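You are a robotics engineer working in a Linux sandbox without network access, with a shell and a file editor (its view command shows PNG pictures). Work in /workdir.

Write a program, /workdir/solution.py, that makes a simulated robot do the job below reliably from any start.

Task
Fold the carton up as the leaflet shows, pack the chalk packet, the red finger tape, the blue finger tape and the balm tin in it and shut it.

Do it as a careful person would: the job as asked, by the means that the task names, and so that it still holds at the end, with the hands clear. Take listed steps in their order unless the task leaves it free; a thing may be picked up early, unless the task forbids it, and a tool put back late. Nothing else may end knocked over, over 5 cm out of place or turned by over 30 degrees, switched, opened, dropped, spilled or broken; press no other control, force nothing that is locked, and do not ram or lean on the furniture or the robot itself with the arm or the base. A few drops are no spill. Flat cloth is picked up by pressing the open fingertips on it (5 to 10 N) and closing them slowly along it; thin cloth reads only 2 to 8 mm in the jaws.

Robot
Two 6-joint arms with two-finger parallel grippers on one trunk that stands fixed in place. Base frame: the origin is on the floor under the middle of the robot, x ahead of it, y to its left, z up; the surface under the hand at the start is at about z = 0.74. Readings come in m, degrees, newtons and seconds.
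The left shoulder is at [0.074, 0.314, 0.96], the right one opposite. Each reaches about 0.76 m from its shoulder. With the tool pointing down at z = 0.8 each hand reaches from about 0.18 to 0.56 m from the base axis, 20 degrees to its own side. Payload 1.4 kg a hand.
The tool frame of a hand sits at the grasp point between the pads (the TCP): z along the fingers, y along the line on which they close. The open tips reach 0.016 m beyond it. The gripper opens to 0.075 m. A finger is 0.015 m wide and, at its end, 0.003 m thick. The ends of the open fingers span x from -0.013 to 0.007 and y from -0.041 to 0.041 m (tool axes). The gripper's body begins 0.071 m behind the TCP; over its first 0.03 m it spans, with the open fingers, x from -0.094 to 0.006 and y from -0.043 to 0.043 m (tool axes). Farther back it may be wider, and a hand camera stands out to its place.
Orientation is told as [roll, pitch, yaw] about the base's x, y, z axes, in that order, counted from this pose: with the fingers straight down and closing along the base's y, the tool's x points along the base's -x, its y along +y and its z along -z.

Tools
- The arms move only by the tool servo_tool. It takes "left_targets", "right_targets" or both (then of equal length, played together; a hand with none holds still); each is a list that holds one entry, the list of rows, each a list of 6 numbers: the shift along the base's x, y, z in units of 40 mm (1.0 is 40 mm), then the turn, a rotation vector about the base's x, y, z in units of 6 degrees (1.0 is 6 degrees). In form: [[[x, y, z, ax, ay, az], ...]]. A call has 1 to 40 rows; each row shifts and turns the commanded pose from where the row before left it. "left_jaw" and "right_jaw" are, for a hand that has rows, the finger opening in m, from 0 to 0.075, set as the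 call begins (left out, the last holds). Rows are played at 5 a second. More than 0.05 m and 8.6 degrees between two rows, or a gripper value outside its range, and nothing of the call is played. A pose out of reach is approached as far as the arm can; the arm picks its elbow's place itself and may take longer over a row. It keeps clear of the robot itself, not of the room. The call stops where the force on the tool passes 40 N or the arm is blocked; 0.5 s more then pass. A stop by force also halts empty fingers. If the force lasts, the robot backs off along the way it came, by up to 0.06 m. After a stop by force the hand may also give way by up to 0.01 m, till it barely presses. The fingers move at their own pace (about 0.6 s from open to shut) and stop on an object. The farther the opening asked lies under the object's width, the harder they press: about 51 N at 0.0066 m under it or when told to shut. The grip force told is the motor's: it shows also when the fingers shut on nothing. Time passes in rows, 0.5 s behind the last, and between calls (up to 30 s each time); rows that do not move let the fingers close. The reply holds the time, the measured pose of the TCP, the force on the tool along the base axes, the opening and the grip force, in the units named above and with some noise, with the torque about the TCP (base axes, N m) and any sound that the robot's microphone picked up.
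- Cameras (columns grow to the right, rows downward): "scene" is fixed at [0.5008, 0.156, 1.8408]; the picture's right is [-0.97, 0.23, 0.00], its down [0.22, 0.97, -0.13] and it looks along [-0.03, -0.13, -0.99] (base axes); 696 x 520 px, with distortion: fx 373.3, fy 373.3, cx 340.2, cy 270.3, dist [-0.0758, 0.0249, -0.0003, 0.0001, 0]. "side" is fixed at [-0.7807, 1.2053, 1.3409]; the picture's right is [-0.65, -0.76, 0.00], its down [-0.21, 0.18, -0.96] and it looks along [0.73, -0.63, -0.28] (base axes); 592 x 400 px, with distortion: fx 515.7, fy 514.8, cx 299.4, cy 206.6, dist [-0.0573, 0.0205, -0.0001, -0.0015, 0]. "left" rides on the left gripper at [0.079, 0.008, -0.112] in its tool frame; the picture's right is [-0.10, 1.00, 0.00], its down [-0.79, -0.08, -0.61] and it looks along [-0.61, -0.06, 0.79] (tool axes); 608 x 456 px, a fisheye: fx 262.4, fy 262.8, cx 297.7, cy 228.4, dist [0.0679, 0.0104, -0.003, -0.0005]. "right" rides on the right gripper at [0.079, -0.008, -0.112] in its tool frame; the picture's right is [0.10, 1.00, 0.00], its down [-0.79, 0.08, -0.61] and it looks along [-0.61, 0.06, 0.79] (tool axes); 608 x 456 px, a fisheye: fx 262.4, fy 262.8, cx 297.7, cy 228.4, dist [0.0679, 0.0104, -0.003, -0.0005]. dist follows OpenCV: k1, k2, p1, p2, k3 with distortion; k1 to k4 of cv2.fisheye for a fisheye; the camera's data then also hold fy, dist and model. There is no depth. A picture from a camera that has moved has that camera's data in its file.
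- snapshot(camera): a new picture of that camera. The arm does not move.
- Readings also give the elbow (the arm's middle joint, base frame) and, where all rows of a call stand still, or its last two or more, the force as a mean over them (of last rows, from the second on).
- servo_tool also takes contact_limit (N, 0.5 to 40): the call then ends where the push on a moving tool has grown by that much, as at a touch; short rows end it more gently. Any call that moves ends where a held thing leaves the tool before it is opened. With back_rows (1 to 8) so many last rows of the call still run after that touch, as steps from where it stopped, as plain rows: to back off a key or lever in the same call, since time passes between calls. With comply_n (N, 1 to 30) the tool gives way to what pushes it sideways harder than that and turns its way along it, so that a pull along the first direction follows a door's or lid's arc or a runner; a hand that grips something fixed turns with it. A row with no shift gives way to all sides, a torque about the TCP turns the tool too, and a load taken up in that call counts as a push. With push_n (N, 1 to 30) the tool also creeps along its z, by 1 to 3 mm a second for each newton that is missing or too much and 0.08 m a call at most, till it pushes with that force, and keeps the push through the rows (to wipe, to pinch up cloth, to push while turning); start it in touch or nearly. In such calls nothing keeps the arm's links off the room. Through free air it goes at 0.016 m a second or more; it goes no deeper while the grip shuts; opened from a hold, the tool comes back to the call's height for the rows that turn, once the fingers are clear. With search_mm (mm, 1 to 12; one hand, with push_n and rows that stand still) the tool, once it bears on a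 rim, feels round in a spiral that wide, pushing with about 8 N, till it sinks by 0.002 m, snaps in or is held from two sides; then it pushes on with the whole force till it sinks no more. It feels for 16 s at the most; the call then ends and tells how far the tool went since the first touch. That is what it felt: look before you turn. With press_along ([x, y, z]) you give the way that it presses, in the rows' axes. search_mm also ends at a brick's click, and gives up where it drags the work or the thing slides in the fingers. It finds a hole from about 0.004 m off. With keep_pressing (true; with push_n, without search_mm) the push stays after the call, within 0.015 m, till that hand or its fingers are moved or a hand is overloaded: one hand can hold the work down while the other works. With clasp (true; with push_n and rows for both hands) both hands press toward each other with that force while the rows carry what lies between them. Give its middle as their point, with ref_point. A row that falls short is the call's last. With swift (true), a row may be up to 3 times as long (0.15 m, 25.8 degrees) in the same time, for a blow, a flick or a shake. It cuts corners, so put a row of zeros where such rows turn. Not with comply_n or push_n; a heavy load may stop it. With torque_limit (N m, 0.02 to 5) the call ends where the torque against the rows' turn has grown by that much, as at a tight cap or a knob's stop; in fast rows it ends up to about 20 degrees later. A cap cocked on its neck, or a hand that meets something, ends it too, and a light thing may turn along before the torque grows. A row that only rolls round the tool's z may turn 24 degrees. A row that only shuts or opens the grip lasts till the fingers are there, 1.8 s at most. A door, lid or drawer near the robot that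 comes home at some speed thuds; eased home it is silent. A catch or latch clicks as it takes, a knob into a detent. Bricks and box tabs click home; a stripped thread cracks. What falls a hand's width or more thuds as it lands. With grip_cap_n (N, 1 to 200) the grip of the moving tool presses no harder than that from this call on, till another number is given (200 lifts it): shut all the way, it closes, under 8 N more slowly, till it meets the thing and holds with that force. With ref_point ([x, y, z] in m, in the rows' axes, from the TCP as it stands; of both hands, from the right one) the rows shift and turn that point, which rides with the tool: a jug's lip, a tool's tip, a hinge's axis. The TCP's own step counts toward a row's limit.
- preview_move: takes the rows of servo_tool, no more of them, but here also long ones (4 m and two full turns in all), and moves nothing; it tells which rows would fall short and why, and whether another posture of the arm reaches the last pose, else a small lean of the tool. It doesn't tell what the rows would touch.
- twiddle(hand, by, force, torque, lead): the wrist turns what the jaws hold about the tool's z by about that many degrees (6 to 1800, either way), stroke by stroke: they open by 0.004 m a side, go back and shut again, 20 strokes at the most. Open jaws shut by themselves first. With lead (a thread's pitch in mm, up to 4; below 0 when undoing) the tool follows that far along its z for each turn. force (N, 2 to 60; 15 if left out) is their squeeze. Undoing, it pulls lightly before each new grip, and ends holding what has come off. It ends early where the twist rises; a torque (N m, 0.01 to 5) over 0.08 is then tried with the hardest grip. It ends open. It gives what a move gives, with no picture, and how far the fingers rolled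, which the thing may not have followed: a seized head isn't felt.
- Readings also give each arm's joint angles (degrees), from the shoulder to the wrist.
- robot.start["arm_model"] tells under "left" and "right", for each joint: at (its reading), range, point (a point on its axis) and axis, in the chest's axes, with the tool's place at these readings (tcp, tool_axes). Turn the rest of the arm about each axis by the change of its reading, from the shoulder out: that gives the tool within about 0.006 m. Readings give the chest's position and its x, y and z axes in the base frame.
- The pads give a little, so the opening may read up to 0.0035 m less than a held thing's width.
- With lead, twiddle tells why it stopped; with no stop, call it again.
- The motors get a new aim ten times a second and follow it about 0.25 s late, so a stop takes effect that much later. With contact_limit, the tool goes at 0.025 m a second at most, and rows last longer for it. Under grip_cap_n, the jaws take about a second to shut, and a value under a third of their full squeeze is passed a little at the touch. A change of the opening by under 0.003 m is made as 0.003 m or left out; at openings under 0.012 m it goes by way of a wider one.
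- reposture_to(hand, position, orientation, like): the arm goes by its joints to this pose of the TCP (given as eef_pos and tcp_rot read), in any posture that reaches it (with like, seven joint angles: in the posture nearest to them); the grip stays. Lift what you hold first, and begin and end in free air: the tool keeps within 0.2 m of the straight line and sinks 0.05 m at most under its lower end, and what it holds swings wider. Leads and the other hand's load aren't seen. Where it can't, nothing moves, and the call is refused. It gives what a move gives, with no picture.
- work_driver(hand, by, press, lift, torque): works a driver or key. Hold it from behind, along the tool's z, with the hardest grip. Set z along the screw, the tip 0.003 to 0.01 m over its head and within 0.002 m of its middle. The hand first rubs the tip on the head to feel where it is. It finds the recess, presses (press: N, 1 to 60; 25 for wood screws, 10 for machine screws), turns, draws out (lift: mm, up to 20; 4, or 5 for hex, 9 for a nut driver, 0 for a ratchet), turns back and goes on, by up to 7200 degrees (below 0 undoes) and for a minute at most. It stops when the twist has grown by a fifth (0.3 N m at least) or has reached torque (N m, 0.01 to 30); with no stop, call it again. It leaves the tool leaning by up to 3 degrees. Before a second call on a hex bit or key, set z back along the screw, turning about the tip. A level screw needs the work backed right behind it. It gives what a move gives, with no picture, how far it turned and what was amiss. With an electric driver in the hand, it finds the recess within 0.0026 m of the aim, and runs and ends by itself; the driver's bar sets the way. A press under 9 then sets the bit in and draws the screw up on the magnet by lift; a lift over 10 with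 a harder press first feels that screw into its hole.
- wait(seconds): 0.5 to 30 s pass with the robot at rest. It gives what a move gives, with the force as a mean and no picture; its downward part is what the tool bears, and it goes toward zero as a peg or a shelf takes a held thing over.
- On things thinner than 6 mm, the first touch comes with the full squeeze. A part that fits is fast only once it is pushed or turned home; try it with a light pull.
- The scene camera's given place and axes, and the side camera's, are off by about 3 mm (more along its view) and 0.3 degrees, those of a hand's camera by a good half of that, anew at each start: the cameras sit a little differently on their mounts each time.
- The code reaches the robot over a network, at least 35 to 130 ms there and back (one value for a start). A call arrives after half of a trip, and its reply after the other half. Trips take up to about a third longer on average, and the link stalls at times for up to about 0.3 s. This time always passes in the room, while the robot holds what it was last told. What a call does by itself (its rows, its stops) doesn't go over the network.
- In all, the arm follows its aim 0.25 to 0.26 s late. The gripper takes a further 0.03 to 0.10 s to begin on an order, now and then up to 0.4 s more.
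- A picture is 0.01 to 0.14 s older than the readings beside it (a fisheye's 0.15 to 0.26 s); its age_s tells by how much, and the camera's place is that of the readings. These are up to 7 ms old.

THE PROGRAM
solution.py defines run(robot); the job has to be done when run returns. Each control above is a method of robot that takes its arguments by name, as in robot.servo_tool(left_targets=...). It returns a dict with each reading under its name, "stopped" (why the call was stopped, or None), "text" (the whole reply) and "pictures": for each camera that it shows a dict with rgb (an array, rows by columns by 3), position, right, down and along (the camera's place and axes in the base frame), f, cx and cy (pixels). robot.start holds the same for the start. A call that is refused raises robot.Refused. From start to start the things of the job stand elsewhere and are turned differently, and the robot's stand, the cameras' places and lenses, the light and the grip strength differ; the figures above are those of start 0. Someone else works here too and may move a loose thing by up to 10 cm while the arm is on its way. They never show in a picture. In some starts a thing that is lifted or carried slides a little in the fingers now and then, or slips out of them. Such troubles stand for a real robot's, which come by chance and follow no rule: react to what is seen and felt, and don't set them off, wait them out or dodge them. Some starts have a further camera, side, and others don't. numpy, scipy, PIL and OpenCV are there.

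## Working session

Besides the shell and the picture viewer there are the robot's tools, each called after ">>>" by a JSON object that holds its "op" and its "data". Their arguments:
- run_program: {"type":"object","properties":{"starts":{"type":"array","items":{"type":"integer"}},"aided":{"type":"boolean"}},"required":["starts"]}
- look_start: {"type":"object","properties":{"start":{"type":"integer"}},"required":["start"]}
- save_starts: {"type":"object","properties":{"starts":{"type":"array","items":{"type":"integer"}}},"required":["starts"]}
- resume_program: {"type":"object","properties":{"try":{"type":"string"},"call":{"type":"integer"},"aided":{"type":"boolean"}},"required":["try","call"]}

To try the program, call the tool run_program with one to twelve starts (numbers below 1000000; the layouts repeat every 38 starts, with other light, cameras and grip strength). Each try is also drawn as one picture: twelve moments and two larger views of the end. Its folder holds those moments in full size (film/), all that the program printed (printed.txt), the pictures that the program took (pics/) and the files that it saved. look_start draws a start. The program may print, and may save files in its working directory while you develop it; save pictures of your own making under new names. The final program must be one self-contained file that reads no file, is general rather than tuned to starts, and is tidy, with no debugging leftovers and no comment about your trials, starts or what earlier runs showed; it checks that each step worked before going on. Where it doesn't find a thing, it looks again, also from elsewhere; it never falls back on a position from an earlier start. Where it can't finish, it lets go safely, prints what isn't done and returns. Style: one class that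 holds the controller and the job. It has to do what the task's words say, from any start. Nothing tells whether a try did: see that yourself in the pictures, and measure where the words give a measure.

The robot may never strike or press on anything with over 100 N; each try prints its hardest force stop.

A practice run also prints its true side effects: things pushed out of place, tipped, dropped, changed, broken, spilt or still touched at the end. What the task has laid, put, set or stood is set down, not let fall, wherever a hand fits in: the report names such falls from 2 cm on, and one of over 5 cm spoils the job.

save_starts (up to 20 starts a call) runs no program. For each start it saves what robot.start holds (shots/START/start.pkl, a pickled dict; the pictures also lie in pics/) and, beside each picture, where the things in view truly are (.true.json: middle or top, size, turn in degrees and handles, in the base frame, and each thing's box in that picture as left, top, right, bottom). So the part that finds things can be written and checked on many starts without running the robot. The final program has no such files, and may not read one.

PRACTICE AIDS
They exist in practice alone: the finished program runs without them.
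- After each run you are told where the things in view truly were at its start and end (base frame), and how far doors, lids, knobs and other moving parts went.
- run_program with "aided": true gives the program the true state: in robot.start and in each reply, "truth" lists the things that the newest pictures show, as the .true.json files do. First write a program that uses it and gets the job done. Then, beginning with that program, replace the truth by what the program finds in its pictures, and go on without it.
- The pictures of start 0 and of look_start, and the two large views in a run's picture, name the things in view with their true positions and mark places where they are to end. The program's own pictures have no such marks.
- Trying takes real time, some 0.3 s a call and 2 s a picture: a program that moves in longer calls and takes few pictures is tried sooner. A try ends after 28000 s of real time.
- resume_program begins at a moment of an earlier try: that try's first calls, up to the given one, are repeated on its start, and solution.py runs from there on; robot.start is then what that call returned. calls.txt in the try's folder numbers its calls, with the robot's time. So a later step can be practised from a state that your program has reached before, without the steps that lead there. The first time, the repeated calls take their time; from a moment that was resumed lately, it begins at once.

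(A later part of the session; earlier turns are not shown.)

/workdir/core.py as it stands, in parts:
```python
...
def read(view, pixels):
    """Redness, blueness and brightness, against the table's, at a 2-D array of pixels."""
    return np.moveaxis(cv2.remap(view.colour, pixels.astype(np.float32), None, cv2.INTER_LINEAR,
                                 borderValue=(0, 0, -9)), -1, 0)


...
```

```bash
cd /workdir && ls runs/157_start325/pics | grep png | sort -n | tail -22 | tr '\n' ' '; echo; ls runs/157_start326/pics | grep png | sort -n | tail -100 | head -40| tr '\n' ' '; awk '$2>1490 && $2<1600 && $4=="snapshot"' runs/157_start326/calls.txt | tr '\n' ';'
```

```text
1300_right.png 1305_right.png 1310_right.png 1337_right.png 1375_right.png 1389_left.png 1394_left.png 1421_left.png 1426_left.png 1431_left.png 1450_left.png 1455_left.png 1460_left.png 1488_left.png 1499_right.png 1508_right.png 1536_right.png 1541_right.png 1550_right.png 1581_right.png 1592_left.png 1709_left.png 
1375_left.png 1381_left.png 1408_left.png 1413_left.png 1418_left.png 1445_left.png 1457_right.png 1466_right.png 1496_right.png 1501_right.png 1510_right.png 1538_right.png 1547_right.png 1555_scene.png 1559_scene.png 1564_left.png 1568_left.png 1572_left.png 1576_left.png 1582_right.png 1586_right.png 1594_right.png 1602_right.png 1617_right.png 1625_scene.png 1629_scene.png 1633_left.png 1637_left.png 1641_left.png 1645_left.png 1651_right.png 1655_right.png 1663_right.png 1671_right.png 1686_right.png 1694_scene.png 1698_scene.png 1702_left.png 1706_left.png 1710_left.png 1433 1507.3 s snapshot;1438 1509.7 s snapshot;1447 1520.6 s snapshot;1474 1552.1 s snapshot;1483 1563.0 s snapshot;1491 1572.9 s snapshot;1495 1577.0 s snapshot;1500 1580.8 s snapshot;1504 1584.4 s snapshot;1508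 1588.4 s snapshot;1512 1592.0 s snapshot;1518 1598.1 s snapshot;
```

```bash
cd /workdir && cat src/c_arm.py src/b_class.py
```

```text
    # ------------------------------------------------------------------ the arms

    def make_arm(self, hand):
        start = self.robot.start
        model = start["arm_model"][hand]
        origin, chest = np.array(start["chest position"]), np.array(start["chest axes"]).T
        return SimpleNamespace(
            zero=np.radians(model["at"])[JOINTS], limits=np.radians(model["range"])[JOINTS],
            points=np.array(model["point"])[JOINTS] @ chest.T + origin,
            axes=np.array([unit(chest @ model["axis"][j]) for j in JOINTS]),
            tcp=chest @ model["tcp"] + origin, turn=square(chest @ np.array(model["tool_axes"]).T),
            error=np.zeros(len(ARM_ERROR)), droop=np.zeros(6), post=None)

    def chain(self, hand, q):
        """By the told model: TCP, tool axes, Jacobian, and the joints' places and axes."""
        arm = self.arms[hand]
        turn, shift, points, axes = np.eye(3), np.zeros(3), [], []
        for point, axis, step in zip(arm.points, arm.axes, spin(arm.axes * (q - arm.zero)[:, None])):
            points.append(turn @ point + shift)
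            axes.append(turn @ axis)
            shift = shift + turn @ (point - step @ point)
            turn = turn @ step
        tcp, points, axes = turn @ arm.tcp + shift, np.array(points), np.array(axes)
        return tcp, turn @ arm.turn, np.vstack([np.cross(axes, tcp - points).T, axes.T]), points, axes

    def true_pose(self, hand, q, error=None):
        """Where the tool truly is when the joints read q."""
        e = self.arms[hand].error if error is None else error
        tcp, turn, _, points, axes = self.chain(hand, q)
        centres = np.vstack([(points[1:4] + points[2:5]) / 2, points[4], tcp + turn @ [-0.044, 0, -0.1]])
        mass = np.cumsum(LINK_MASS[::-1])[::-1]
        moment = np.cumsum((centres * LINK_MASS[:, None])[::-1], 0)[::-1] - mass[:, None] * points[1:]
        weight = (axes[1:] * np.cross(moment, -9.81 * UP)).sum(1)[:4] - [9, 5, 0.5, 0]
        tcp, turn, _, points, _ = self.chain(hand, q + e[:6] + np.r_[0, e[6:10] * weight, 0])
        tcp = tcp + e[15:17] @ (points[2:4] - points[1:3])
        tilt = spin(np.r_[e[13:15], 0])
        return points[0] + tilt @ (tcp - points[0]) + e[10:13] - self.arms[hand].bias @ e[:6], tilt @ turn

    def elbow(self, hand, q):
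        """The elbow's bend as it is read, or as it truly is if that is less."""
        arm = self.arms[hand]
        shoulder, joint, wrist = self.chain(hand, q + arm.error[:6])[3][1:4]
        upper, fore = np.linalg.norm([joint - shoulder, wrist - joint], axis=1)
        spans = np.linalg.norm([wrist - shoulder, wrist - shoulder - arm.bias @ arm.error[:6]], axis=1)
        read, true = np.arccos(np.clip((spans ** 2 - upper ** 2 - fore ** 2) / (2 * upper * fore), -1, 1))
        return q[2] + min(0, true - read)

    def solve(self, hand, tcp, turn, q):
        """The joint readings near q that truly give this pose, or None if it is out of reach."""
        limits = self.arms[hand].limits
        for _ in range(50):
            here, axes = self.true_pose(hand, q)
            miss = np.r_[tcp - here, 0.2 * between(axes, turn)]
            if np.linalg.norm(miss) < 2e-4:
                return q
            jacobian = self.chain(hand, q)[2] * np.repeat([1, 0.2], 3)[:, None]
            step = np.linalg.solve(jacobian.T @ jacobian + 1e-5 * np.eye(6), jacobian.T @ miss)
            q = np.clip(q + step * min(1, 0.4 / np.abs(step).max()), limits[:, 0] + 0.05, limits[:, 1] - 0.05)
        return None

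    def posture(self, hand, way):
        """The usual, elbow-up joint angles for a point of a path, or None."""
        foot = self.arms[hand].points[0]
        heading = np.arctan2(way.at[1] - foot[1], way.at[0] - foot[0])
        first = self.arms[hand].axes[0, 2] * heading
        return self.solve(hand, way.at - way.turn @ way.spot, way.turn,
                          np.r_[first, np.radians([30, 100, 30, 90, 0])])

    def clear_of_room(self, way):
        """Whether the hand keeps off the wall, the stock and the leaflet, which leans back from its foot."""
        points = hull(way)
        cells = np.rint((points[points[:, 2] < TABLE + STOCK_HEIGHT] - TABLE_GRID[0, 0])[:, :2] / 0.005).astype(int)
        shadow = points[:, :2] - (points[:, 2:] - TABLE) * X[:2]
        return (points[:, 1].min() > self.wall + 0.005
                and not self.stock[tuple(cells.clip(0, np.subtract(self.stock.shape, 1)).T)].any()
                and np.linalg.norm(shadow[:, None] - self.leaflet[:, :2], axis=2).min(initial=1) > 0.004)

    def hindrance(self, hand, ways, elbow=40):
        """What keeps the arm from following the ways in comfort: "reach", "body", or None."""
        arm, q, rows = self.arms[hand], self.posture(hand, ways[0]), []
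        tcp, turn = self.chain(hand, arm.command)[:2]
        for way in ways:
            q = None if q is None else self.solve(hand, way.at - way.turn @ way.spot, way.turn, q)
            if q is None or self.elbow(hand, q) < np.radians(elbow) or not self.clear_of_room(way):
                return "reach"
            command = q + way.force @ self.lever(hand, q, way.spot) * (1 / STIFFNESS + FLEX)
            if np.minimum(command - arm.limits[:, 0], arm.limits[:, 1] - command).min() < np.radians(4):
                return "reach"
            to, axes = self.chain(hand, command)[:2]
            to = to - CHEST_MARGIN * X * (to[0] < 0.35)
            if (to + GRIPPER_CORNERS @ axes.T)[:, 0].min() < CHEST_FRONT:
                return "body"
            rows.append(np.r_[(to - tcp) / 0.04, np.degrees(between(turn, axes)) / 6].tolist())
            tcp, turn = to, axes
        text = self.call("preview_move", **{hand + "_targets": [rows]})["text"]
        return None if "would fall" not in text else "body" if "robot's body" in text else "reach"

    def choose(self, hand, plans, elbow=40):
        """The first of the plans (each a list of ways) that suits the arm."""
        hindrances = []
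        for ways in plans:
            hindrances.append(self.hindrance(hand, ways, elbow))
            if not hindrances[-1]:
                return ways
        raise OutOfReach(hand, 0.016 if "body" in hindrances else -0.016)

    def joints(self, hand):
        """The joint readings, sharpened by the finer reading of the tool's pose."""
        q = np.radians(self.now[hand + "_joint angles"])[JOINTS]
        tcp, turn, jacobian, _, _ = self.chain(hand, q)
        read = Rotation.from_euler("xyz", self.now[hand + "_tcp_rot"], degrees=True).as_matrix() @ DOWN
        miss = np.r_[self.now[hand + "_eef_pos"] - tcp, between(turn, read)]
        return q + np.clip(0.5 * np.linalg.lstsq(jacobian, miss, rcond=1e-2)[0], -0.002, 0.002)

    def load(self, hand):
        """The joint torques that go into pushing on something."""
        arm = self.arms[hand]
        return STIFFNESS * (arm.command - self.joints(hand) - FRICTION * arm.heading - arm.droop)

    def pose(self, hand):
        return self.true_pose(hand, self.joints(hand) - FLEX * self.load(hand))

    def place_of(self, hand, spot=TIP):
        tcp, turn = self.pose(hand)
        return tcp + turn @ spot

    def lever(self, hand, q, spot):
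        """The Jacobian of a spot of the tool."""
        _, turn, jacobian, _, _ = self.chain(hand, q + self.arms[hand].error[:6])
        return jacobian[:3] + np.cross(jacobian[3:].T, turn @ spot).T

    def push(self, hand, spot=TIP):
        """The force with which the spot pushes, told mostly by the joints with least friction."""
        weight = 1 / (FRICTION * STIFFNESS)
        lever = self.lever(hand, self.joints(hand), spot)
        return np.linalg.lstsq(lever.T * weight[:, None], self.load(hand) * weight, rcond=None)[0]

    def aim(self, hand, spot=TIP):
        """The last point of the hand's path."""
        tcp, turn = self.true_pose(hand, self.arms[hand].goal)
        return Way(tcp + turn @ spot, turn, self.arms[hand].force, spot)

    def width(self, hand):
        return self.now[hand + "_width"]

    def call(self, control, **arguments):
        try:
            reply = getattr(self.robot, control)(**arguments)
        except self.robot.Refused as refusal:
            raise Fault(f"{control} was refused: {refusal}") from refusal
        if "left_eef_pos" in reply:
            self.now = reply
        self.clicks += sum(heard.count("click") for heard in re.findall(r"heard:.*", reply["text"]))
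        return reply

    def take_over(self, hand):
        """Plan on from where the arm reads, as the robot does after a stop."""
        arm = self.arms[hand]
        arm.goal = arm.command = self.joints(hand)
        arm.heading, arm.force, arm.spot, arm.post = np.zeros(6), np.zeros(3), TIP, None

    def line(self, hand, ways, step, degrees):
        """Rows (joints, force, spot) along straight lines through the ways; joints bridge what is out of reach."""
        q, last = self.arms[hand].goal, self.aim(hand, ways[0].spot)
        rows, skipped = [np.r_[q, last.force, last.spot]], 0
        for way in ways:
            turn = between(last.turn, way.turn)
            count = int(np.ceil(max(np.linalg.norm(way.at - last.at) / step, 1e-3,
                                    np.degrees(np.linalg.norm(turn)) / degrees,
                                    np.linalg.norm(way.force - last.force) / 3)))
            for part in np.arange(1, count + 1) / count:
                at, force, spot = (last[k] + part * (way[k] - last[k]) for k in (0, 2, 3))
                axes = spin(turn * part) @ last.turn
                q = (self.posture(hand, Way(at, axes, spot=spot)) if skipped
                     else self.solve(hand, at - axes @ spot, axes, rows[-1][:6]))
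                if q is not None and self.elbow(hand, q) > STRAIGHT_ELBOW:
                    rows += list(np.linspace(rows[-1], np.r_[q, force, spot], skipped + 2)[1:])
                    skipped = 0
                elif part < 1:
                    skipped += 1
                else:
                    raise Fault(f"the {hand} hand cannot reach {at.round(3)}")
            last = way
        return rows[1:]

    def move(self, paths, step=0.02, degrees=5, jaws=None, cap=None):
        """Move one hand or both along their ways, by at most `step` and `degrees` a row."""
        self.play({hand: self.line(hand, [ways] if isinstance(ways, Way) else ways, step, degrees)
                   for hand, ways in paths.items()}, jaws, cap)

    def grip(self, hand, opening, cap=None, rows=5):
        arm = self.arms[hand]
        self.play({hand: [np.r_[arm.goal, arm.force, arm.spot]] * rows}, {hand: opening}, cap, ease=False)

    def play(self, plans, jaws=None, cap=None, ease=True):
        """Play planned rows; the command leads them by what friction, droop and the push will take."""
        commands, ends = {}, {}
        longest = max(len(plan) for plan in plans.values())
        beat = np.arange(longest + 3 if ease and longest > 1 else longest)
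        pace = np.minimum(1, np.minimum((beat + 1) / 2.5, (len(beat) - beat) / 4)) if ease else np.ones(longest)
        for hand, plan in plans.items():
            arm = self.arms[hand]
            plan = np.array([np.r_[arm.goal, arm.force, arm.spot]] + list(plan))
            along = np.cumsum(pace) / pace.sum() * (len(plan) - 1)
            plan = np.stack([np.interp(along, np.arange(len(plan)), column) for column in plan.T], 1)
            goal, heading, commands[hand] = arm.goal, arm.heading, []
            for q, force, spot in zip(plan[:, :6], plan[:, 6:9], plan[:, 9:]):
                heading, goal = np.clip(heading + (q - goal) / np.radians(0.15), -1, 1), q
                command = (q + FRICTION * heading + arm.droop
                           + force @ self.lever(hand, q, spot) * (1 / STIFFNESS + FLEX))
                commands[hand].append(np.clip(command, arm.limits[:, 0] + 0.02, arm.limits[:, 1] - 0.02))
            ends[hand] = dict(goal=goal, heading=heading, force=force, spot=spot, post=None)
        extras = {hand + "_jaw": float(np.clip(opening, 0, JAW)) for hand, opening in (jaws or {}).items()}
        self.send(commands, dict(extras, grip_cap_n=cap) if cap else extras)
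        for hand, end in ends.items():
            vars(self.arms[hand]).update(end)

    def rows(self, hand, commands):
        """The rows of servo_tool that lead through these commanded joint angles."""
        poses = [self.chain(hand, q)[:2] for q in [self.arms[hand].command, *commands]]
        return np.array([np.r_[(b[0] - a[0]) / 0.04, np.degrees(between(a[1], b[1])) / 6]
                         for a, b in zip(poses, poses[1:])])

    def send(self, commands, extras):
        """Send commanded joint angles to the robot, as many at a time as it takes."""
        hands, stops = list(commands), 0
        todo = np.array(list(commands.values()))
        while todo.shape[1]:
            rows = np.array([self.rows(hand, part) for hand, part in zip(hands, todo)])
            size = np.maximum(np.linalg.norm(rows[..., :3], axis=2) / 1.2, np.linalg.norm(rows[..., 3:], axis=2) / 1.4)
            split = size.max(0).astype(int) + 1
            count = np.searchsorted(np.cumsum(split), 40, side="right")
            rows = np.repeat(rows[:, :count] / split[:count, None], split[:count], axis=1)
            order = {hand + "_targets": [part.tolist()] for hand, part in zip(hands, rows)}
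            if np.abs(rows).max() > 1e-6 and "would fall" in self.call("preview_move", **order)["text"]:
                raise Fault("a move would fall short")
            stopped = self.call("servo_tool", **order, **extras)["stopped"]
            if not stopped:
                for hand, part in zip(hands, todo):
                    self.arms[hand].command = part[count - 1]
                todo = todo[:, count:]
                continue
            # A stop halts both arms where they are. Carry on from there if card has only slid between the
            # fingers, or if an arm that hangs askew counts as blocked although it has arrived.
            self.lost |= set(HANDS)
            stops += 1
            where = re.search(r"row (\d+) \((\w+) hand", stopped)
            if not where or stops > 4 or not re.search("held thing left|blocked", stopped):
                raise Stopped(stopped)
            todo = todo[:, np.searchsorted(np.cumsum(split), int(where[1])):]
            todo = np.array([todo[hands.index(hand)] if hand in hands else
                             np.tile(self.arms[hand].command, (todo.shape[1], 1)) for hand in HANDS])
            hands = list(HANDS)
            if "blocked" in stopped:
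                if abs(todo[hands.index(where[2]), 0] - self.joints(where[2])).max() > 4 * DEGREE:
                    raise Stopped(stopped)
                todo[hands.index(where[2]), 0] = self.joints(where[2])
            for hand in HANDS:
                self.arms[hand].command = self.joints(hand)

    def find_command(self, hand):
        """After a stop, tell the robot anew, in free air, which pose the hand is commanded to."""
        tcp, turn = self.chain(hand, self.arms[hand].command)[:2]
        angles = Rotation.from_matrix(turn @ DOWN.T).as_euler("xyz", degrees=True)
        self.call("reposture_to", hand=hand, position=tcp.tolist(), orientation=angles.tolist(),
                  like=list(self.now[hand + "_joint angles"]))
        self.lost.discard(hand)

    def lead(self, hand, steps, force, most, slack=0.006):
        """Push something along the steps, (way, direction), with whatever force it turns out to take."""
        for way, direction in steps:
            for _ in range(4):
                self.move({hand: way._replace(force=way.force + force * direction)}, step=0.01)
                lag = (way.at - self.place_of(hand, way.spot)) @ direction
                give = (direction @ self.lever(hand, self.arms[hand].goal, way.spot)) ** 2 @ (1 / STIFFNESS + FLEX)
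                spent, force = force == most, np.clip(force + 0.7 * lag / give, 0, most)
                if lag < slack or spent:
                    break
        return force
class CartonPacker:
    """The controller and the job."""

    def __init__(self, robot):
        self.robot, self.now = robot, robot.start
        self.arms = {hand: self.make_arm(hand) for hand in HANDS}
        self.lost = set()                       # hands whose commanded pose the robot has changed by itself
        self.clicks = 0
        self.table_colour = {camera: table_colour(develop(robot.start["pictures"][camera])) for camera in ("scene", *HANDS)}
        self.edge = self.wall = -np.inf         # x of the table's near edge, y of the wall on the right
        self.leaflet = np.zeros((0, 3))         # the part of the table that it covers
        self.foot = np.inf                      # the least x of that part
        self.stock = np.zeros(TABLE_GRID.shape[:2], bool)       # where other things stand at the back
        self.place = None                       # of the carton: x, y, heading
        self.folds = dict.fromkeys(PARTS, 0.0)
        self.locked = []                        # parts that the clicked tabs hold square
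        self.misses = 0                         # looks in a row that did not show the carton as expected
        self.items = {}                         # name: place
        for hand in HANDS:
            self.arms[hand].bias = self.chain(hand, TRUE_POSTURE)[2][:3]
            self.take_over(hand)

    def steps(self):
        return [("finding the carton and the things", self.get_bearings),
                ("making room", self.make_room),
                ("folding the sides up", self.fold_sides),
                ("folding the ears in", self.fold_ears),
                ("folding the front wall up and rolling it in", self.fold_front),
                ("creasing the lid's wings and flap", self.crease_lid),
                ("folding the back wall up", self.fold_back),
                ("packing", self.pack),
                ("shutting the lid", self.shut)]

    def work(self):
        """Do the steps in order, and leave the hands clear whatever comes of them."""
        steps = self.steps()
        for number, (_, step) in enumerate(steps):
            try:
                step()
            except Exception as trouble:
                print(f"Gave up: {trouble}. Not done:", "; ".join(name for name, _ in steps[number:]))
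                break
        self.recover()

    def persist(self, failure, look, done, act, tries=4):
        """Look, and act till a look shows that it is done; `act` gets the number of its try."""
        for attempt in range(tries + 1):
            try:
                look()
                if done():
                    return
                if attempt < tries:
                    act(attempt)
            except Fault as fault:
                print("Trying again:", fault)
                self.recover()
        raise Fault(failure)
```

```bash
cd /workdir && python3 - <<'E'
from PIL import Image
a='runs/157_start325/pics/'; b='runs/157_start326/pics/'
fs=[a+'1581_right.png',b+'1510_right.png',b+'1538_right.png',b+'1547_right.png',b+'1555_scene.png',b+'1594_right.png']
W=Image.new('RGB',(608*3,456*2))
for i,f in enumerate(fs):
    im=Image.open(f).convert('RGB')
    if 'scene' in f: im=im.crop((250,190,450,340))
    W.paste(im.resize((608,456),Image.LANCZOS),((i%3)*608,(i//3)*456))
W.resize((1560,780)).save('v.png')
E
awk '$1>=1447 && $1<=1476' runs/157_start326/calls.txt | tr '\n' ';'
```

```text
1447 1520.6 s snapshot;1448 1521.4 s preview_move;1449 1521.5 s preview_move;1450 1521.5 s preview_move;1451 1523.2 s servo_tool;1452 1523.3 s preview_move;1453 1525.2 s servo_tool;1454 1525.3 s preview_move;1455 1526.1 s servo_tool;1456 1530.2 s servo_tool;1457 1530.3 s preview_move;1458 1532.1 s servo_tool;1459 1532.1 s preview_move;1460 1535.6 s servo_tool;1461 1535.7 s preview_move;1462 1536.5 s servo_tool;1463 1537.2 s reposture_to;1464 1537.3 s preview_move;1465 1542.2 s servo_tool;1466 1542.3 s preview_move;1467 1544.1 s servo_tool;1468 1546.0 s servo_tool;1469 1546.1 s preview_move;1470 1546.9 s reposture_to;1471 1547.0 s preview_move;1472 1551.0 s servo_tool;1473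 1552.0 s wait;1474 1552.1 s snapshot;1475 1552.3 s preview_move;1476 1552.4 s preview_move;
```

View /workdir/v.png

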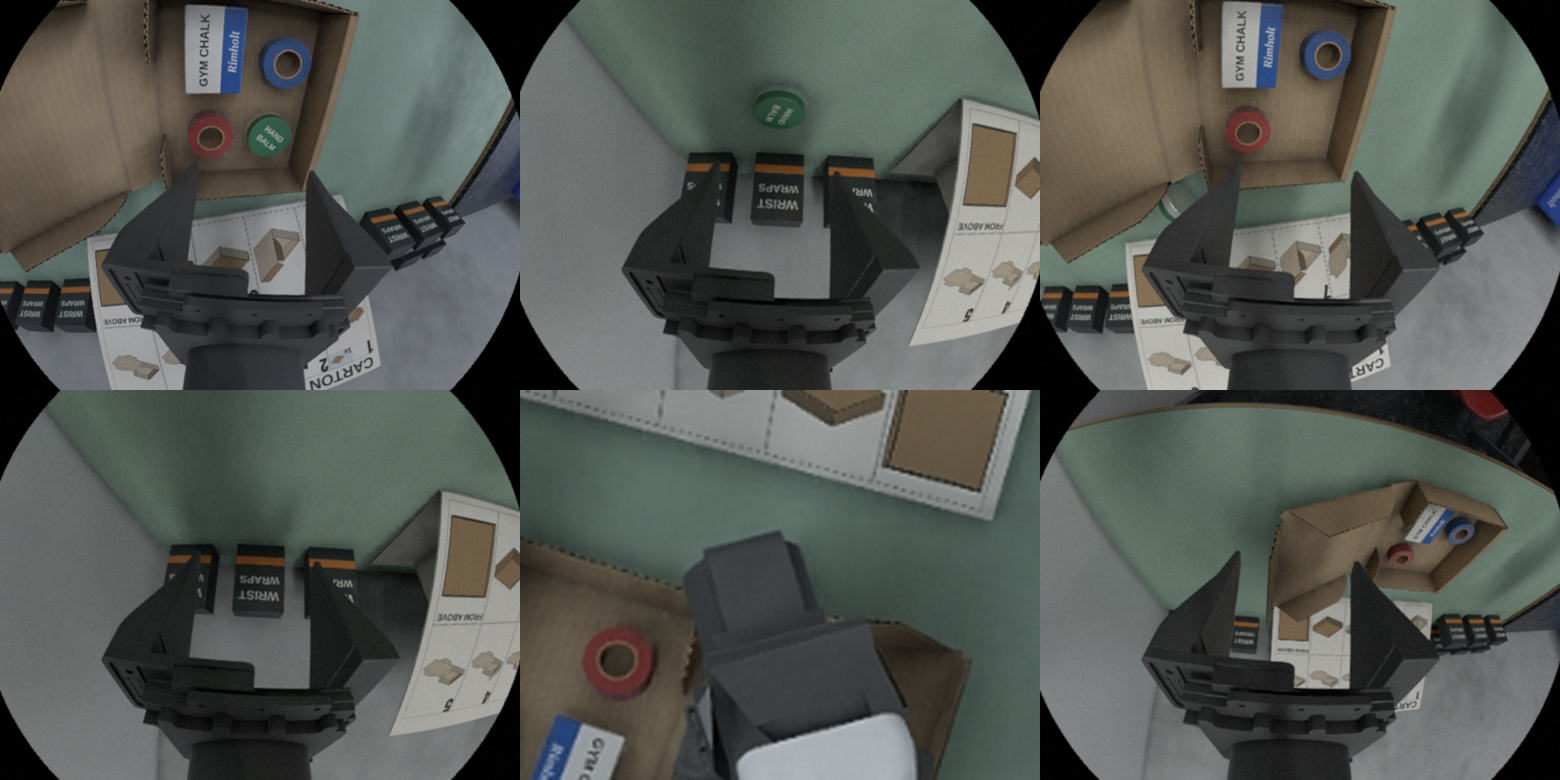

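```bash
cd /workdir && cat src/e_about.py; cat build.py | head -40; wc -l dev*.py 2>/dev/null
```

```text
    # ------------------------------------------------------------------ getting about the carton

    def at(self, x, y, z=0.0):
        """A point given in the carton's frame."""
        return np.r_[self.place[:2], TABLE] + about(UP, self.place[2]) @ [x, y, z]

    @property
    def lidward(self):
        return about(UP, self.place[2]) @ Y

    @property
    def robotward(self):
        return about(UP, self.place[2]) @ X * self.near

    def outward(self, hand):
        """From the carton toward the end that the hand works at."""
        return self.lidward if hand == self.back else -self.lidward

    def other(self, hand):
        return self.front if hand == self.back else self.back

    def clearance(self, start, end):
        """The level at which a hand passes over all that stands near the line between two points."""
        turns, shifts = panel_frames(self.place, self.folds)
        owner = RIMS[:, 6].astype(int)
        points = np.einsum("nij,nj->ni", turns[owner], RIMS[:, :3]) + shifts[owner] - start * [1, 1, 0]
        run = (end - start)[:2]
        nearest = np.clip(points[:, :2] @ run / max(run @ run, 1e-9), 0, 1)[:, None] * run
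        return points[np.linalg.norm(points[:, :2] - nearest, axis=1) < 0.11, 2].max(initial=TABLE + 0.025) + 0.025

    def homeward(self, hand, point):
        return unit(np.r_[self.arms[hand].points[0, :2] - point[:2], 0])

    def lifted(self, hand, way, level):
        """The way raised to the level; the fingers swing outward, or toward plumb, where the arm would not reach so high."""
        axis, plumb = np.cross(UP, self.homeward(hand, way.at)), np.cross(UP, way.turn[:, 2])
        swings = sorted(product(range(0, 49, 8), (0, 0.3, 0.6, 1)), key=lambda swing: swing[0] + 45 * swing[1])
        for bend, (lean, share) in product((np.radians(27), STRAIGHT_ELBOW), swings):
            above = raised(way._replace(turn=about(axis, lean) @ spin(plumb * share) @ way.turn), level)
            q = self.posture(hand, above)
            if above.at[2] == way.at[2] or q is not None and self.elbow(hand, q) > bend:
                return above
        raise Fault(f"the {hand} hand cannot get up so high")

    def rise(self, hand, level):
        """Stop pushing, and lift the hand to the level."""
        here = self.aim(hand, self.arms[hand].spot)
        if here.force.any() or hull(here)[:, 2].min() < level - 0.004:
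            self.move({hand: [raised(here, 0), self.lifted(hand, here, level)]})

    def travel(self, hand, way, jaw=None):
        """Go over the top of everything to a point of a path, and come down on it."""
        level = self.clearance(self.aim(hand).at, way.at)
        self.rise(hand, level)
        if hand in self.lost:
            self.find_command(hand)
        above = self.lifted(hand, way, level)
        self.move({hand: above}, step=0.03, degrees=7, **({} if jaw is None else dict(jaws={hand: jaw}, cap=200)))
        if above.at[2] > way.at[2] or way.force.any():
            self.move({hand: way}, step=0.012)

    def withdraw(self, hand):
        home = HOME * [1, HANDS[hand], 1]
        if np.linalg.norm((self.aim(hand).at - home)[:2]) > 0.01:
            self.travel(hand, Way(home, DOWN))

    def recover(self):
        """Let go of the card and get both hands up and out of each other's way, from wherever they are."""
        first, second = sorted(HANDS, key=lambda hand: self.arms[hand].post is not None)
        for hand in first, second, first:       # the second may have been in the way of the first
            try:
                if hand in self.lost:
                    self.take_over(hand)
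                if 0.002 < self.width(hand) < JAW - 0.005:
                    self.grip(hand, JAW, cap=200)
                self.rise(hand, TABLE + 0.13)
                if hand in self.lost:
                    self.find_command(hand)
                if self.place is not None:
                    self.withdraw(hand)
            except Fault as fault:
                print(f"The {hand} hand could not draw back:", fault)

    def hold(self, hand, spot, tilt, force, inward=0, nearer=(0,)):
        """Hold the carton down at a spot of its frame, or if need be so much `nearer` to the robot,
        with shut fingers that slant in from the hand's end."""
        if self.arms[hand].post != spot:
            out = self.outward(hand)
            way, = self.choose(hand, ([Way(self.at(*spot) + shift * self.robotward, slant(self.robotward, lean, -out, tilt),
                                           -force * UP - inward * out)]
                                      for shift, lean in product(nearer, (0, 10, 20))), elbow=30)
            self.travel(hand, Way(way.at + 0.006 * UP, way.turn), 0)
            self.move({hand: way}, step=0.004)
            self.arms[hand].post = spot

    def peer(self, hand, way, unsure):
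        """Look at the carton from a pose, or from nearer home if that is out of reach, and note what has changed."""
        homeward, level = self.homeward(hand, way.at), hull(way)[:, 2].min() + 0.025 * (self.misses % 3)
        askew = np.arctan2(np.cross(way.turn[:, 0], homeward)[2], way.turn[:, 0] @ homeward)
        ways = (raised(Way(way.at + homeward * short,
                           about(np.cross(UP, homeward), 250 * short) @ spin(UP * askew * share) @ way.turn), level)
                for short, share in ((0, 0), (0.015, 0), (-0.02, 0), (0.03, 0.15), (0.06, 0.4), (0.1, 0.8), (0.14, 1)))
        self.travel(hand, self.choose(hand, ([way] for way in ways))[0], JAW)
        view = self.view(hand)
        self.note(view, unsure)
        return view

    def look(self, hand, spot, camera, unsure, lean=15):
        """Look at a spot of the carton's frame from a side."""
        point = self.at(*spot)
        self.peer(hand, raised(Way(point, slant(camera, lean)), max(TABLE + 0.09, self.clearance(point, point))), unsure)

    def fold(self, failure, look, done, act, tries):
        """Persist in a fold; slide the carton where it has strayed, or where the work is out of reach."""
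        def act_or_slide(attempt):
            ahead = np.clip(self.place[0], self.first_bench[0], self.bench[0] + 0.05)
            if (abs(np.r_[self.place[:2] - [ahead, self.bench[1]], wrap(self.place[2] - self.bench[2])]) > [0.04, 0.035, 9]).any():
                return self.bring(ahead)
            try:
                act(attempt)
            except OutOfReach as trouble:
                self.recover()
                self.bring(max(self.place[0] + trouble.shift, self.edge + 0.04))

        self.persist(failure, look, done, act_or_slide, tries)

    def bring_back(self):
        if self.place[0] > self.bench[0] + 0.02:
            self.bring(self.bench[0])

    def bring(self, ahead):
        """Slide the carton, under a fingertip of each hand, till it lies square at the bench and so far ahead."""
        def miss():
            return np.r_[goal[:2] - self.place[:2], wrap(goal[2] - self.place[2])]

        def there():
            return (abs(miss()) < np.multiply([0.006, 0.012, 2.5], 1 + max(0, drags - 2) / 2)).all()

        def tug(hand, lag):
            """A push that makes up for the lag, short of one that would make the fingertip skid."""
            pull = self.arms[hand].force * [1, 1, 0] + 170 * lag.clip(-0.015, 0.015)
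            return pull / max(1, np.linalg.norm(pull) / 7.5) - 12 * UP

        def drag(attempt):
            nonlocal drags
            shift = miss() * 0.6 ** (attempt - drags)       # a shorter drag after one that could not be made
            places = [self.place + shift * part for part in np.linspace(0, 1, 2 + int(abs(shift[2]) / 8))]
            paths = {}
            for hand, y in (self.front, -0.06), (self.back, 0.19):
                x = self.near * np.clip((self.at(0, y)[0] - ahead) * 0.6, -0.06, min(0.06, ahead - self.edge - 0.025))
                points = [np.r_[place[:2], TABLE] + about(UP, place[2]) @ [x, y, CARD] for place in places]
                pull = unit(points[-1] - points[0]) * 5.5
                paths[hand] = self.choose(hand, (
                    [Way(point, slant(-X, lean), pull - 12 * UP) for point, lean in zip(points, np.linspace(*leans, len(points)))]
                    for leans in sorted(product((0, 12, 24), repeat=2), key=sum)))
            drags += 1
            for hand, ways in paths.items():
                self.travel(hand, Way(ways[0].at + 0.003 * UP, ways[0].turn), 0)
            self.move({hand: ways[0]._replace(force=-12 * UP) for hand, ways in paths.items()}, step=0.004)
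            starts = {hand: self.place_of(hand) - ways[0].at for hand, ways in paths.items()}
            self.move(paths, step=0.008)
            for _ in range(3):
                lags = {hand: (ways[-1].at + starts[hand] - self.place_of(hand)) * [1, 1, 0] for hand, ways in paths.items()}
                if max(map(np.linalg.norm, lags.values())) > 0.004:
                    self.move({hand: ways[-1]._replace(force=tug(hand, lags[hand])) for hand, ways in paths.items()})
            ends = {hand: Way(np.r_[self.place_of(hand)[:2], TABLE + CARD], ways[-1].turn) for hand, ways in paths.items()}
            self.place = self.place + 0.9 * shift
            self.move({hand: [way._replace(force=-12 * UP), way, self.lifted(hand, way, TABLE + 0.08)]
                       for hand, way in ends.items()})

        goal, drags = np.r_[ahead, self.bench[1:]], 0
        self.persist("the carton does not slide into place",
                     lambda: self.look(self.front, (0, -0.06), self.outward(self.front), {}), there, drag, 10)
# python3 build.py [experiment file]  -> solution.py (with dev tail when an experiment is given)
import sys,glob
s=''
for f in sorted(glob.glob('/workdir/src/*.py')):
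    t=open(f).read().strip('\n')
    s+=('' if not s else '\n\n' if t.startswith('    ') else '\n\n\n')+t
s+='\n'
open('/workdir/core.py','w').write(s)
if len(sys.argv)>1: s+='\n\n'+open('/workdir/devtail.py').read()+'\n'+open(sys.argv[1]).read()
open('/workdir/solution.py','w').write(s)
compile(s,'solution.py','exec')
   42 dev.py
  115 devtail.py
  157 total
```

```bash
cd /workdir && for r in 135 137 144 147; do for D in runs/${r}_start*; do awk -v D=$D '/STEP|step/{s=$0} /held thing left/{print D, substr(s,1,50), "|", substr($0,1,90)}' $D/log.txt; done; done | grep -E "pack|room" | head -30; head -c 600 runs/147_start*/log.txt | head -12
```

```text
==> runs/147_start179/log.txt <==
8 survey [  0.348   0.06  156.252] off [0. 0.] edge 0.200 wall -0.545 {'chal': array([ 0.52,  0.32, 42.  ]), 'red ': array([0.38, 0.38, 0.  ]), 'blue': array([ 0.64, -0.26,  0.  ]), 'balm': array([ 0.42, -0.42,  0.  ])}
8 foot 0.615 bench [  0.41    0.055 180.   ] [  0.385   0.055 180.   ]
128 calibrated left True [-0.2  0.3  0.9  1.4 -1.2 -3.1] [ 2.   6.  -2.7 -0.3 -0.6  1.2]
267 calibrated right True [-0.5  0.2 -0.4 -1.9 -0.9 -4.1] [ 0.8  5.2 -2.2 -0.3 -0.2  0.9]
271 #### make_room  t=239 real=220
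271 #### bring  t=239 real=220
276   le [0.349 0.059] 156.1 q=0.66
303   le [0.393 0.058] 166.9
==> runs/147_start180/log.txt <==
8 survey [  0.48    0.079 162.531] off [0. 0.] edge 0.250 wall -0.550 {'chal': array([  0.65,   0.38, 170.  ]), 'red ': array([0.37, 0.31, 0.  ]), 'blue': array([ 0.56, -0.26,  0.  ]), 'balm': array([ 0.51, -0.33,  0.  ])}
8 foot 0.680 bench [  0.41    0.055 180.   ] [  0.385   0.055 180.   ]
```

```bash
cd /workdir && cat devtail.py; for r in 135 137 144 147; do for D in runs/${r}_start*; do awk -v D=$D '/#### (pack|make_room|shut|fold_sides)  /{s=$3} /held thing left|eft the tool/{print D, s, "|", substr($0,1,90)}' $D/log.txt; done; done | grep -E "pack|room" | head -30
```

```text
import pickle, os, glob, traceback, time as _time
np.set_printoptions(precision=3,suppress=True,linewidth=200)
def _name(n): return n[7:].replace('lid flap','flap').replace('lid wing','wing')
def _ab(n): return ''.join(w[0] for w in n.split())
_SKIP=('robot','f','inside')
class Dev(CartonPacker):
    """Logs, saves pictures and states; the truth (if aided) is only logged."""
    def __init__(s,robot,res=None):
        s.f=open('log.txt','w'); s.k=0; s.truth=[]; s.ang={}; s.tplace=None; s.off=np.zeros(2); s.t0=_time.time(); s.stage=''
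        if res:
            d=glob.glob(f'/workdir/runs/{res[0]:03d}_start{res[2]}')[0]; s.__dict__.update(pickle.load(open(glob.glob(f'{d}/st_{res[1]:04d}*.pkl')[0],'rb'))); s.robot=robot; s.t0=_time.time()
            s.misses=0; s.__dict__.setdefault('locked',[]); s.__dict__.setdefault('stock',np.zeros(TABLE_GRID.shape[:2],bool))
            if hasattr(s,'far_bench'): s.plan_work(); del s.far_bench
            for h,A in s.arms.items():
                if not hasattr(A,'bias'): A.bias=s.chain(h,TRUE_POSTURE)[2][:3]; A.error[10:13]+=A.bias@A.error[:6]; A.press=26
        else: super().__init__(robot)
    def log(s,*a): print(s.k,*a,file=s.f,flush=True)
    def mark(s,name):
        s.log('####',name,f"t={s.now['time']:.0f} real={_time.time()-s.t0:.0f}"); pickle.dump({k:v for k,v in vars(s).items() if k not in _SKIP},open(f'st_{s.k:04d}.pkl','wb'))
    def call(s,control,**a):
        s.k+=1; r=super().call(control,**a)
        if control=='preview_move':
            if 'would fall' in r['text']: s.short=' '.join(r['text'].split())[:200]; print(s.k,s.short,file=open('short.txt','a'))
        else: print(s.k,control,r['text'],file=open('texts.txt','a'))
        if r.get('stopped'): s.log('!! STOP',r['stopped'])
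        for l in re.findall('heard:.*',r['text']): s.log('   SOUND',l)
        if control=='snapshot':
            c=a['camera']; s.file=f'p{s.k:04d}{c[:2]}'; cv2.imwrite(s.file+'.png',r['pictures'][c]['rgb'][...,::-1]); s.truth=r.get('truth') or []
            s.pic={k:v for k,v in r['pictures'][c].items() if k!='rgb'}
            s.ang.update({_name(t['name']):t['now'] for t in s.truth if 'now' in t})
            for t in s.truth:
                if t['name']=='carton': s.tplace=np.r_[t['centre'][:2],t['yaw']]; s.ttilt=t['tilt']
        return r
    def view(s,camera):
        v=super().view(camera)
        pickle.dump(dict(c=camera,view={k:x for k,x in vars(v).items() if k!='colour'},table=s.table_colour[camera],seed=1,truth=s.truth,ang=s.ang,tplace=s.tplace,place=s.place,folds=s.folds,items=s.items,
            q=s.joints(camera)-FLEX*s.load(camera) if camera in HANDS else None,pose=s.pose(camera) if camera in HANDS else None),open(s.file+'.pkl','wb'))
        return v
    def fit(s,*a,**k):
        r=super().fit(*a,**k); s.quality=0,r[2]; return r
    def note(s,view,unsure):
        pickle.dump(unsure,open(s.file+'.uns','wb'))
        try: super().note(view,unsure)
        finally:
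            o=f'  {s.file[-2:]} {s.place[:2].round(3)} {s.place[2]:.1f} q={s.quality[1]:.2f}'
            if s.tplace is not None: o+=f' e={np.r_[(s.place[:2]-s.tplace[:2]-s.off)*1e3,wrap(s.place[2]-s.tplace[2])].round(1)}'+(f' TILT{s.ttilt}' if s.ttilt>1 else '')
            seen={_name(t['name']) for t in s.truth if 'now' in t}
            s.log(o,*[f"{_ab(p)}={s.folds[p]:.0f}"+(f'/{s.ang[p]:.0f}' if p in seen else '') for p in PARTS if p in unsure or p in seen and abs(s.ang[p]-s.folds[p])>5])
    def survey(s):
        super().survey()
        if s.tplace is not None: s.off=s.place[:2]-s.tplace[:2]
        s.log('survey',s.place,'off',s.off*1e3,f'edge {s.edge:.3f} wall {s.wall:.3f}',{k[:4]:v.round(2) for k,v in s.items.items()})
    def plan_work(s):
        super().plan_work(); s.log(f'foot {s.foot:.3f} bench',s.bench,s.first_bench)
    def calibrate(s,hand,sp):
        r=super().calibrate(hand,sp); s.log('calibrated',hand,r,np.degrees(s.arms[hand].error[:6]).round(1),(s.arms[hand].error[[10,11,12,17,18,19]]*1e3).round(1)); return r
    def find_item(s,view,name,*a):
        r=super().find_item(view,name,*a); e=''
        T=[t for t in s.truth if t['name'] in name]
        if T and r[1] is not None:
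            t=min(T,key=lambda t:np.linalg.norm(t['centre'][:2]-r[1][:2])); e=f"e={((r[1][:2]-t['centre'][:2]-s.off)*1e3).round()} z={t['centre'][2]} tilt={t['tilt']}"
        if view.fisheye: s.log('   item',name[:4],f'{r[0]:.2f}',r[1],e)
        return r
    def recover(s):
        import sys; x=sys.exc_info()[1]
        if x: s.log('!! FAULT',repr(x),[(f.name,f.lineno) for f in traceback.extract_tb(x.__traceback__)][1:],getattr(s,'short','') if 'short' in str(x) or 'too ' in str(x) else '')
        super().recover()
    def steps(s):
        def logged(f):
            try: f()
            except Exception as x: s.log('EXC',[(f.name,f.lineno) for f in traceback.extract_tb(x.__traceback__)],repr(x)); raise
        return [(n,lambda f=f:logged(f)) for n,f in super().steps()]
    def search(s,name):
        if name not in s.items: s.log(' > search',name)
        super().search(name)
    def play(s,plans,*a,**k):
        super().play(plans,*a,**k)
        for h in plans:
            A=s.arms[h]; print(s.k,h[0],int(A.force.any()),*np.degrees(A.goal-s.joints(h)).round(2),*A.heading.round(1),*np.degrees(A.goal).round(),*np.degrees(A.goal-(plans[h][-2][:6] if len(plans[h])>1 else A.goal)).round(2),file=open('joints.txt','a'))
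            t=s.arms[h].spot; w=s.aim(h,t); p=s.place_of(h,t); q=p
            if s.place is not None: q=about(UP,-s.place[2])@(p-np.r_[s.place[:2],TABLE])
            print(s.k,h[0],(q*1e3).round(),'err',((p-w.at)*1e3).round(1),'dr',np.degrees(between(w.turn,s.pose(h)[1])).round(),'F',s.push(h,t).round(),'w',round(s.width(h)*1e3,1),'g',s.now[h+'_gripper_force'],file=open('moves.txt','a'))
        import sys; f=sys._getframe(1); names=[]
        while f: names.append(f.f_code.co_name); f=f.f_back
        if s.truth and set(names)&set(PEEK) and 'travel' not in names and 'rise' not in names:
            s.peek(PEEK[(set(names)&set(PEEK)).pop()])
    def peek(s,parts):
        seen=set(); keep=s.file
        for cam in 'scene',s.back,s.front:
            if not set(parts)<=seen: s.call('snapshot',camera=cam); seen|={_name(t['name']) for t in s.truth if 'now' in t}
        s.file=keep; s.log('      ~',*[f"{_ab(p)}={s.ang[p]:.0f}" for p in parts if p in seen],f'tilt{s.ttilt}' if s.ttilt>1 else '')
PEEK={'close_lid':['back wall','lid','flap','left wing','right wing']}
def _traced(name,marks):
    def f(s,*a,**k):
        if marks: s.mark(name+' '+' '.join(str(x) for x in a if isinstance(x,(str,int))))
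        else: s.log(' >',name,*[x if isinstance(x,str) else round(float(x),3) for x in a if isinstance(x,(str,int,float))])
        return getattr(CartonPacker,name)(s,*a,**k)
    setattr(Dev,name,f)
for _n in 'make_room bring roll_front fold_side fold_ear right_side fold_front crease_wing crease_flap fold_back pack_item shut'.split(): _traced(_n,True)
for _n in 'start_fold swing start_ear squeeze_ear lift_front press_wall_top lift_lid push_back_wall set_aside draw_near carry close_lid press_lid'.split(): _traced(_n,False)
def _flat(c):
    n=lambda:c.near
    return [('get_bearings',c.get_bearings),('make_room',c.make_room),('far',lambda:c.fold_side(-n())),('bring',lambda:c.bring(max(c.bench[0],c.edge+.114))),('near',lambda:c.fold_side(n())),
      ('be1',lambda:(c.bring_back(),c.withdraw(c.front),c.fold_ear(c.back,n()))),('be2',lambda:c.fold_ear(c.back,-n())),('fe1',lambda:(c.withdraw(c.back),c.fold_ear(c.front,n()))),('fe2',lambda:c.fold_ear(c.front,-n())),
      ('rs1',lambda:c.right_side(-n())),('rs2',lambda:c.right_side(n())),('front',c.fold_front),('w1',lambda:c.crease_wing(-n())),('w2',lambda:c.crease_wing(n())),('flap',lambda:(c.bring_back(),c.crease_flap())),('w3',lambda:[(c.crease_wing(k,86),c.bring_back()) for k in (n(),-n())]),('back',c.fold_back)]+[(k[:4].strip(),lambda k=k:c.pack_item(k)) for k in ITEMS]+[('shut',c.shut)]
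def dev(robot,res=None,first=None,last=None):
    c=Dev(robot,res)
    try:
        if not first and not last: c.work()
        else:
            L=_flat(c); names=[k for k,_ in L]
            for k,f in L[names.index(first or names[0]):names.index(last or names[-1])+1]: f()
        c.mark('end')
    except Exception as x: c.log('EXC',[(f.name,f.lineno) for f in traceback.extract_tb(x.__traceback__)],repr(x))
    c.call('snapshot',camera='scene'); c.log('truth',{_ab(k):round(v) for k,v in c.ang.items()})
runs/135_start103 make_room | 853 !! STOP stopped in row 6 (left hand): the held thing left the tool; the commanded pose
runs/135_start90 make_room | 949 !! STOP stopped in row 6 (left hand): the held thing left the tool; the commanded pose
runs/135_start97 make_room | 891 !! STOP stopped in row 6 (left hand): the held thing left the tool; the commanded pose
runs/137_start118 make_room | 860 !! STOP stopped in row 6 (right hand): the held thing left the tool; the commanded pos
runs/137_start119 make_room | 1365 !! STOP stopped in row 6 (right hand): the held thing left the tool; the commanded po
runs/137_start125 make_room | 1003 !! STOP stopped in row 6 (left hand): the held thing left the tool; the commanded pos
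runs/137_start133 make_room | 959 !! STOP stopped in row 6 (left hand): the held thing left the tool; the commanded pose
runs/137_start141 make_room | 949 !! STOP stopped in row 14 (left hand): the held thing left the tool; the commanded pos
runs/137_start141 make_room | 1191 !! STOP stopped in row 1 (left hand): the held thing left the tool; the commanded pos
runs/144_start167 make_room | 1283 !! STOP stopped in row 10 (left hand): the held thing left the tool; the commanded po
runs/144_start176 make_room | 832 !! STOP stopped in row 5 (left hand): the held thing left the tool; the commanded pose
runs/144_start177 make_room | 880 !! STOP stopped in row 6 (left hand): the held thing left the tool; the commanded pose
runs/147_start179 make_room | 846 !! STOP stopped in row 5 (left hand): the held thing left the tool; the commanded pose
runs/147_start184 make_room | 1268 !! STOP stopped in row 10 (right hand): the held thing left the tool; the commanded p
runs/147_start187 make_room | 885 !! STOP stopped in row 1 (left hand): the held thing left the tool; the commanded pose
runs/147_start187 make_room | 934 !! STOP stopped in row 5 (left hand): the held thing left the tool; the commanded pose
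runs/147_start187 make_room | 981 !! STOP stopped in row 6 (left hand): the held thing left the tool; the commanded pose
runs/147_start187 make_room | 1028 !! STOP stopped in row 6 (left hand): the held thing left the tool; the commanded pos
runs/147_start187 make_room | 1077 !! STOP stopped in row 6 (left hand): the held thing left the tool; the commanded pos
runs/147_start187 make_room | 1126 !! STOP stopped in row 6 (left hand): the held thing left the tool; the commanded pos
runs/147_start187 make_room | 1173 !! STOP stopped in row 6 (left hand): the held thing left the tool; the commanded pos
runs/147_start187 make_room | 1222 !! STOP stopped in row 4 (left hand): the held thing left the tool; the commanded pos
runs/147_start187 make_room | 1269 !! STOP stopped in row 6 (left hand): the held thing left the tool; the commanded pos
runs/147_start187 make_room | 1316 !! STOP stopped in row 6 (left hand): the held thing left the tool; the commanded pos
runs/147_start187 make_room | 1365 !! STOP stopped in row 1 (left hand): the held thing left the tool; the commanded pos
runs/147_start187 make_room | 1412 !! STOP stopped in row 1 (left hand): the held thing left the tool; the commanded pos
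runs/147_start187 make_room | 1459 !! STOP stopped in row 5 (left hand): the held thing left the tool; the commanded pos
runs/147_start187 make_room | 1506 !! STOP stopped in row 6 (left hand): the held thing left the tool; the commanded pos
runs/147_start187 make_room | 1553 !! STOP stopped in row 6 (left hand): the held thing left the tool; the commanded pos
runs/147_start188 make_room | 1397 !! STOP stopped in row 6 (left hand): the held thing left the tool; the commanded pos
```

```bash
cd /workdir && python3 - <<'E'
import glob,re
n=0;starts=0
for D in sorted(glob.glob('runs/1[2-5]*_start*')):
    try: L=open(D+'/log.txt').read().split('\n')
    except: continue
    had=False
    for i,l in enumerate(L):
        if '> carry' in l:
            n+=1; had=True
            for m in L[i+1:i+4]:
                if '####' in m or ' > ' in m or 'q=' in m or 'item' in m: break
                if 'STOP' in m or 'FAULT' in m:
                    nxt=[x for x in L[i+1:i+14] if 'item' in x and '####' not in x and 'None' not in x][:1]
                    print(D[5:],l,'|',m[:75],'|',nxt and nxt[0][:90]); break
    starts+=had
print(n,starts)
E
python3 - <<'E'
# clean runs: carries with a stop (reposture soon after a long grip call)
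import glob
for D in sorted(glob.glob('/workdir/runs/15[037]_start*')):
    C=[l.split() for l in open(D+'/calls.txt') if l[0].isdigit()]
    t=[float(c[1]) for c in C]; k=[c[3] for c in C]
    g=[i for i in range(1,len(C)) if k[i]=='servo_tool' and k[i-1]=='servo_tool' and t[i]-t[i-1]>2.6]
    o=[]
    for i in g:
        j=next((j for j in range(i,len(C)) if k[j]=='snapshot'),len(C))
        o.append(f"{C[i][0]}{'*' if 'reposture_to' in k[i:j] else ''}")
    print(D[-12:],*o)
E
```

```text
123_start65 1397  > carry chalk packet | 1403 !! FAULT Fault('a finger has come down on the chalk packet') [('act',  | 1417    item chal 0.90 [0.598 0.381 4.   ] e=[0. 1.] z=0.752 tilt=0
135_start98 1305  > carry blue finger tape | 1323 !! STOP stopped in row 8 (right hand): the arm was blocked; the comman | 1335    item blue 0.84 [0.374 0.102 0.   ] 
135_start98 1351  > carry balm tin | 1360 !! STOP stopped in row 12 (right hand): the arm was blocked; the comma | 1384    item balm 0.82 [0.458 0.093 0.   ] 
137_start115 1191  > carry red finger tape | 1197 !! FAULT Fault('a finger has come down on the red finger tape') [('act | 1211    item red  0.90 [0.596 0.37  0.   ] 
137_start115 1213  > carry red finger tape | 1219 !! FAULT Fault('a finger has come down on the red finger tape') [('act | 1233    item red  0.90 [0.596 0.37  0.   ] 
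137_start119 1354  > carry blue finger tape | 1365 !! STOP stopped in row 6 (right hand): the held thing left the tool; t | 1389    item blue 0.75 [ 0.715 -0.297  0.   ] 
144_start161 1310  > carry chalk packet | 1316 !! FAULT Fault('a finger has come down on the chalk packet') [('act',  | 1330    item chal 0.73 [0.47  0.366 6.   ] 
144_start167 1272  > carry red finger tape | 1283 !! STOP stopped in row 10 (left hand): the held thing left the tool; t | 1297    item red  0.88 [0.461 0.191 0.   ] 
147_start184 1259  > carry blue finger tape | 1268 !! STOP stopped in row 10 (right hand): the held thing left the tool;  | 1288    item blue 0.87 [ 0.488 -0.353  0.   ] 
147_start188 1390  > carry red finger tape | 1397 !! STOP stopped in row 6 (left hand): the held thing left the tool; th | 1421    item red  0.88 [0.535 0.364 0.   ] 
147_start213 268  > carry balm tin | 274 !! FAULT Fault('a finger has come down on the balm tin') [('<lambda>',  | 283    item balm 0.84 [ 0.573 -0.276  0.   ] 
325 62
150_start300 288 974 1020 1371 1446 1482 1528 1571
150_start301 844 1060 1150 1225 1261 1307 1348
150_start302 268 294 926 986 1198 1263 1344 1389 1432 1468
150_start303 268 999 1285 1348 1425 1456 1492 1540 1585
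150_start304 268 292 903 1183 1258 1296 1344 1389
150_start305 268 871 1014 1155 1230 1268 1314 1359
150_start306 854 859 1136 1211 1242 1278 1324 1370
150_start307 288 314 888* 1178 1255 1291 1337 1382
150_start308 268 294 927 1205 1284 1328 1371 1407
150_start309 268 862 1148 1223 1259 1307 1346 1392
153_start310 866 1005 1158 1233 1269 1315 1326 1359
153_start311 853 1145 1220 1256 1302 1347
153_start312 268 829 1114 1189 1225 1271 1316
153_start313 298 326 963 1261 1336 1372 1418 1461
153_start314 824 1113 1188 1224 1270 1330
153_start315 878 1244 1321 1357 1405 1446
153_start316 273 855 903* 1199 1276* 1313 1349 1396 1439
153_start317 268 900 1039 1197 1274*
153_start318 268 292 918 1207 1282 1318 1366 1414
153_start319 268 292 975* 1271 1348 1384 1430 1475
157_start320 278* 298* 942 1231 1308 1339 1370 1407 1456 1501
157_start321 268 864 1159 1234 1271 1300 1347 1392
157_start322 268 910 1051 1205 1280 1309 1346 1393 1437
157_start323 268 294 1032 1391 1489 1520 1557 1604 1645 1684
157_start324 268 926 1220 1301 1344 1387 1416 1453
157_start325 308 334 929* 974 1263 1338 1375 1404 1451 1496
157_start326 268 961 1251 1326 1363 1410* 1456*
157_start327 278 847 1143 1218 1255 1302 1347 1386
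157_start328 280 810 1096 1171 1208 1255 1298
157_start329 844 1133 1208 1245 1292 1335
```

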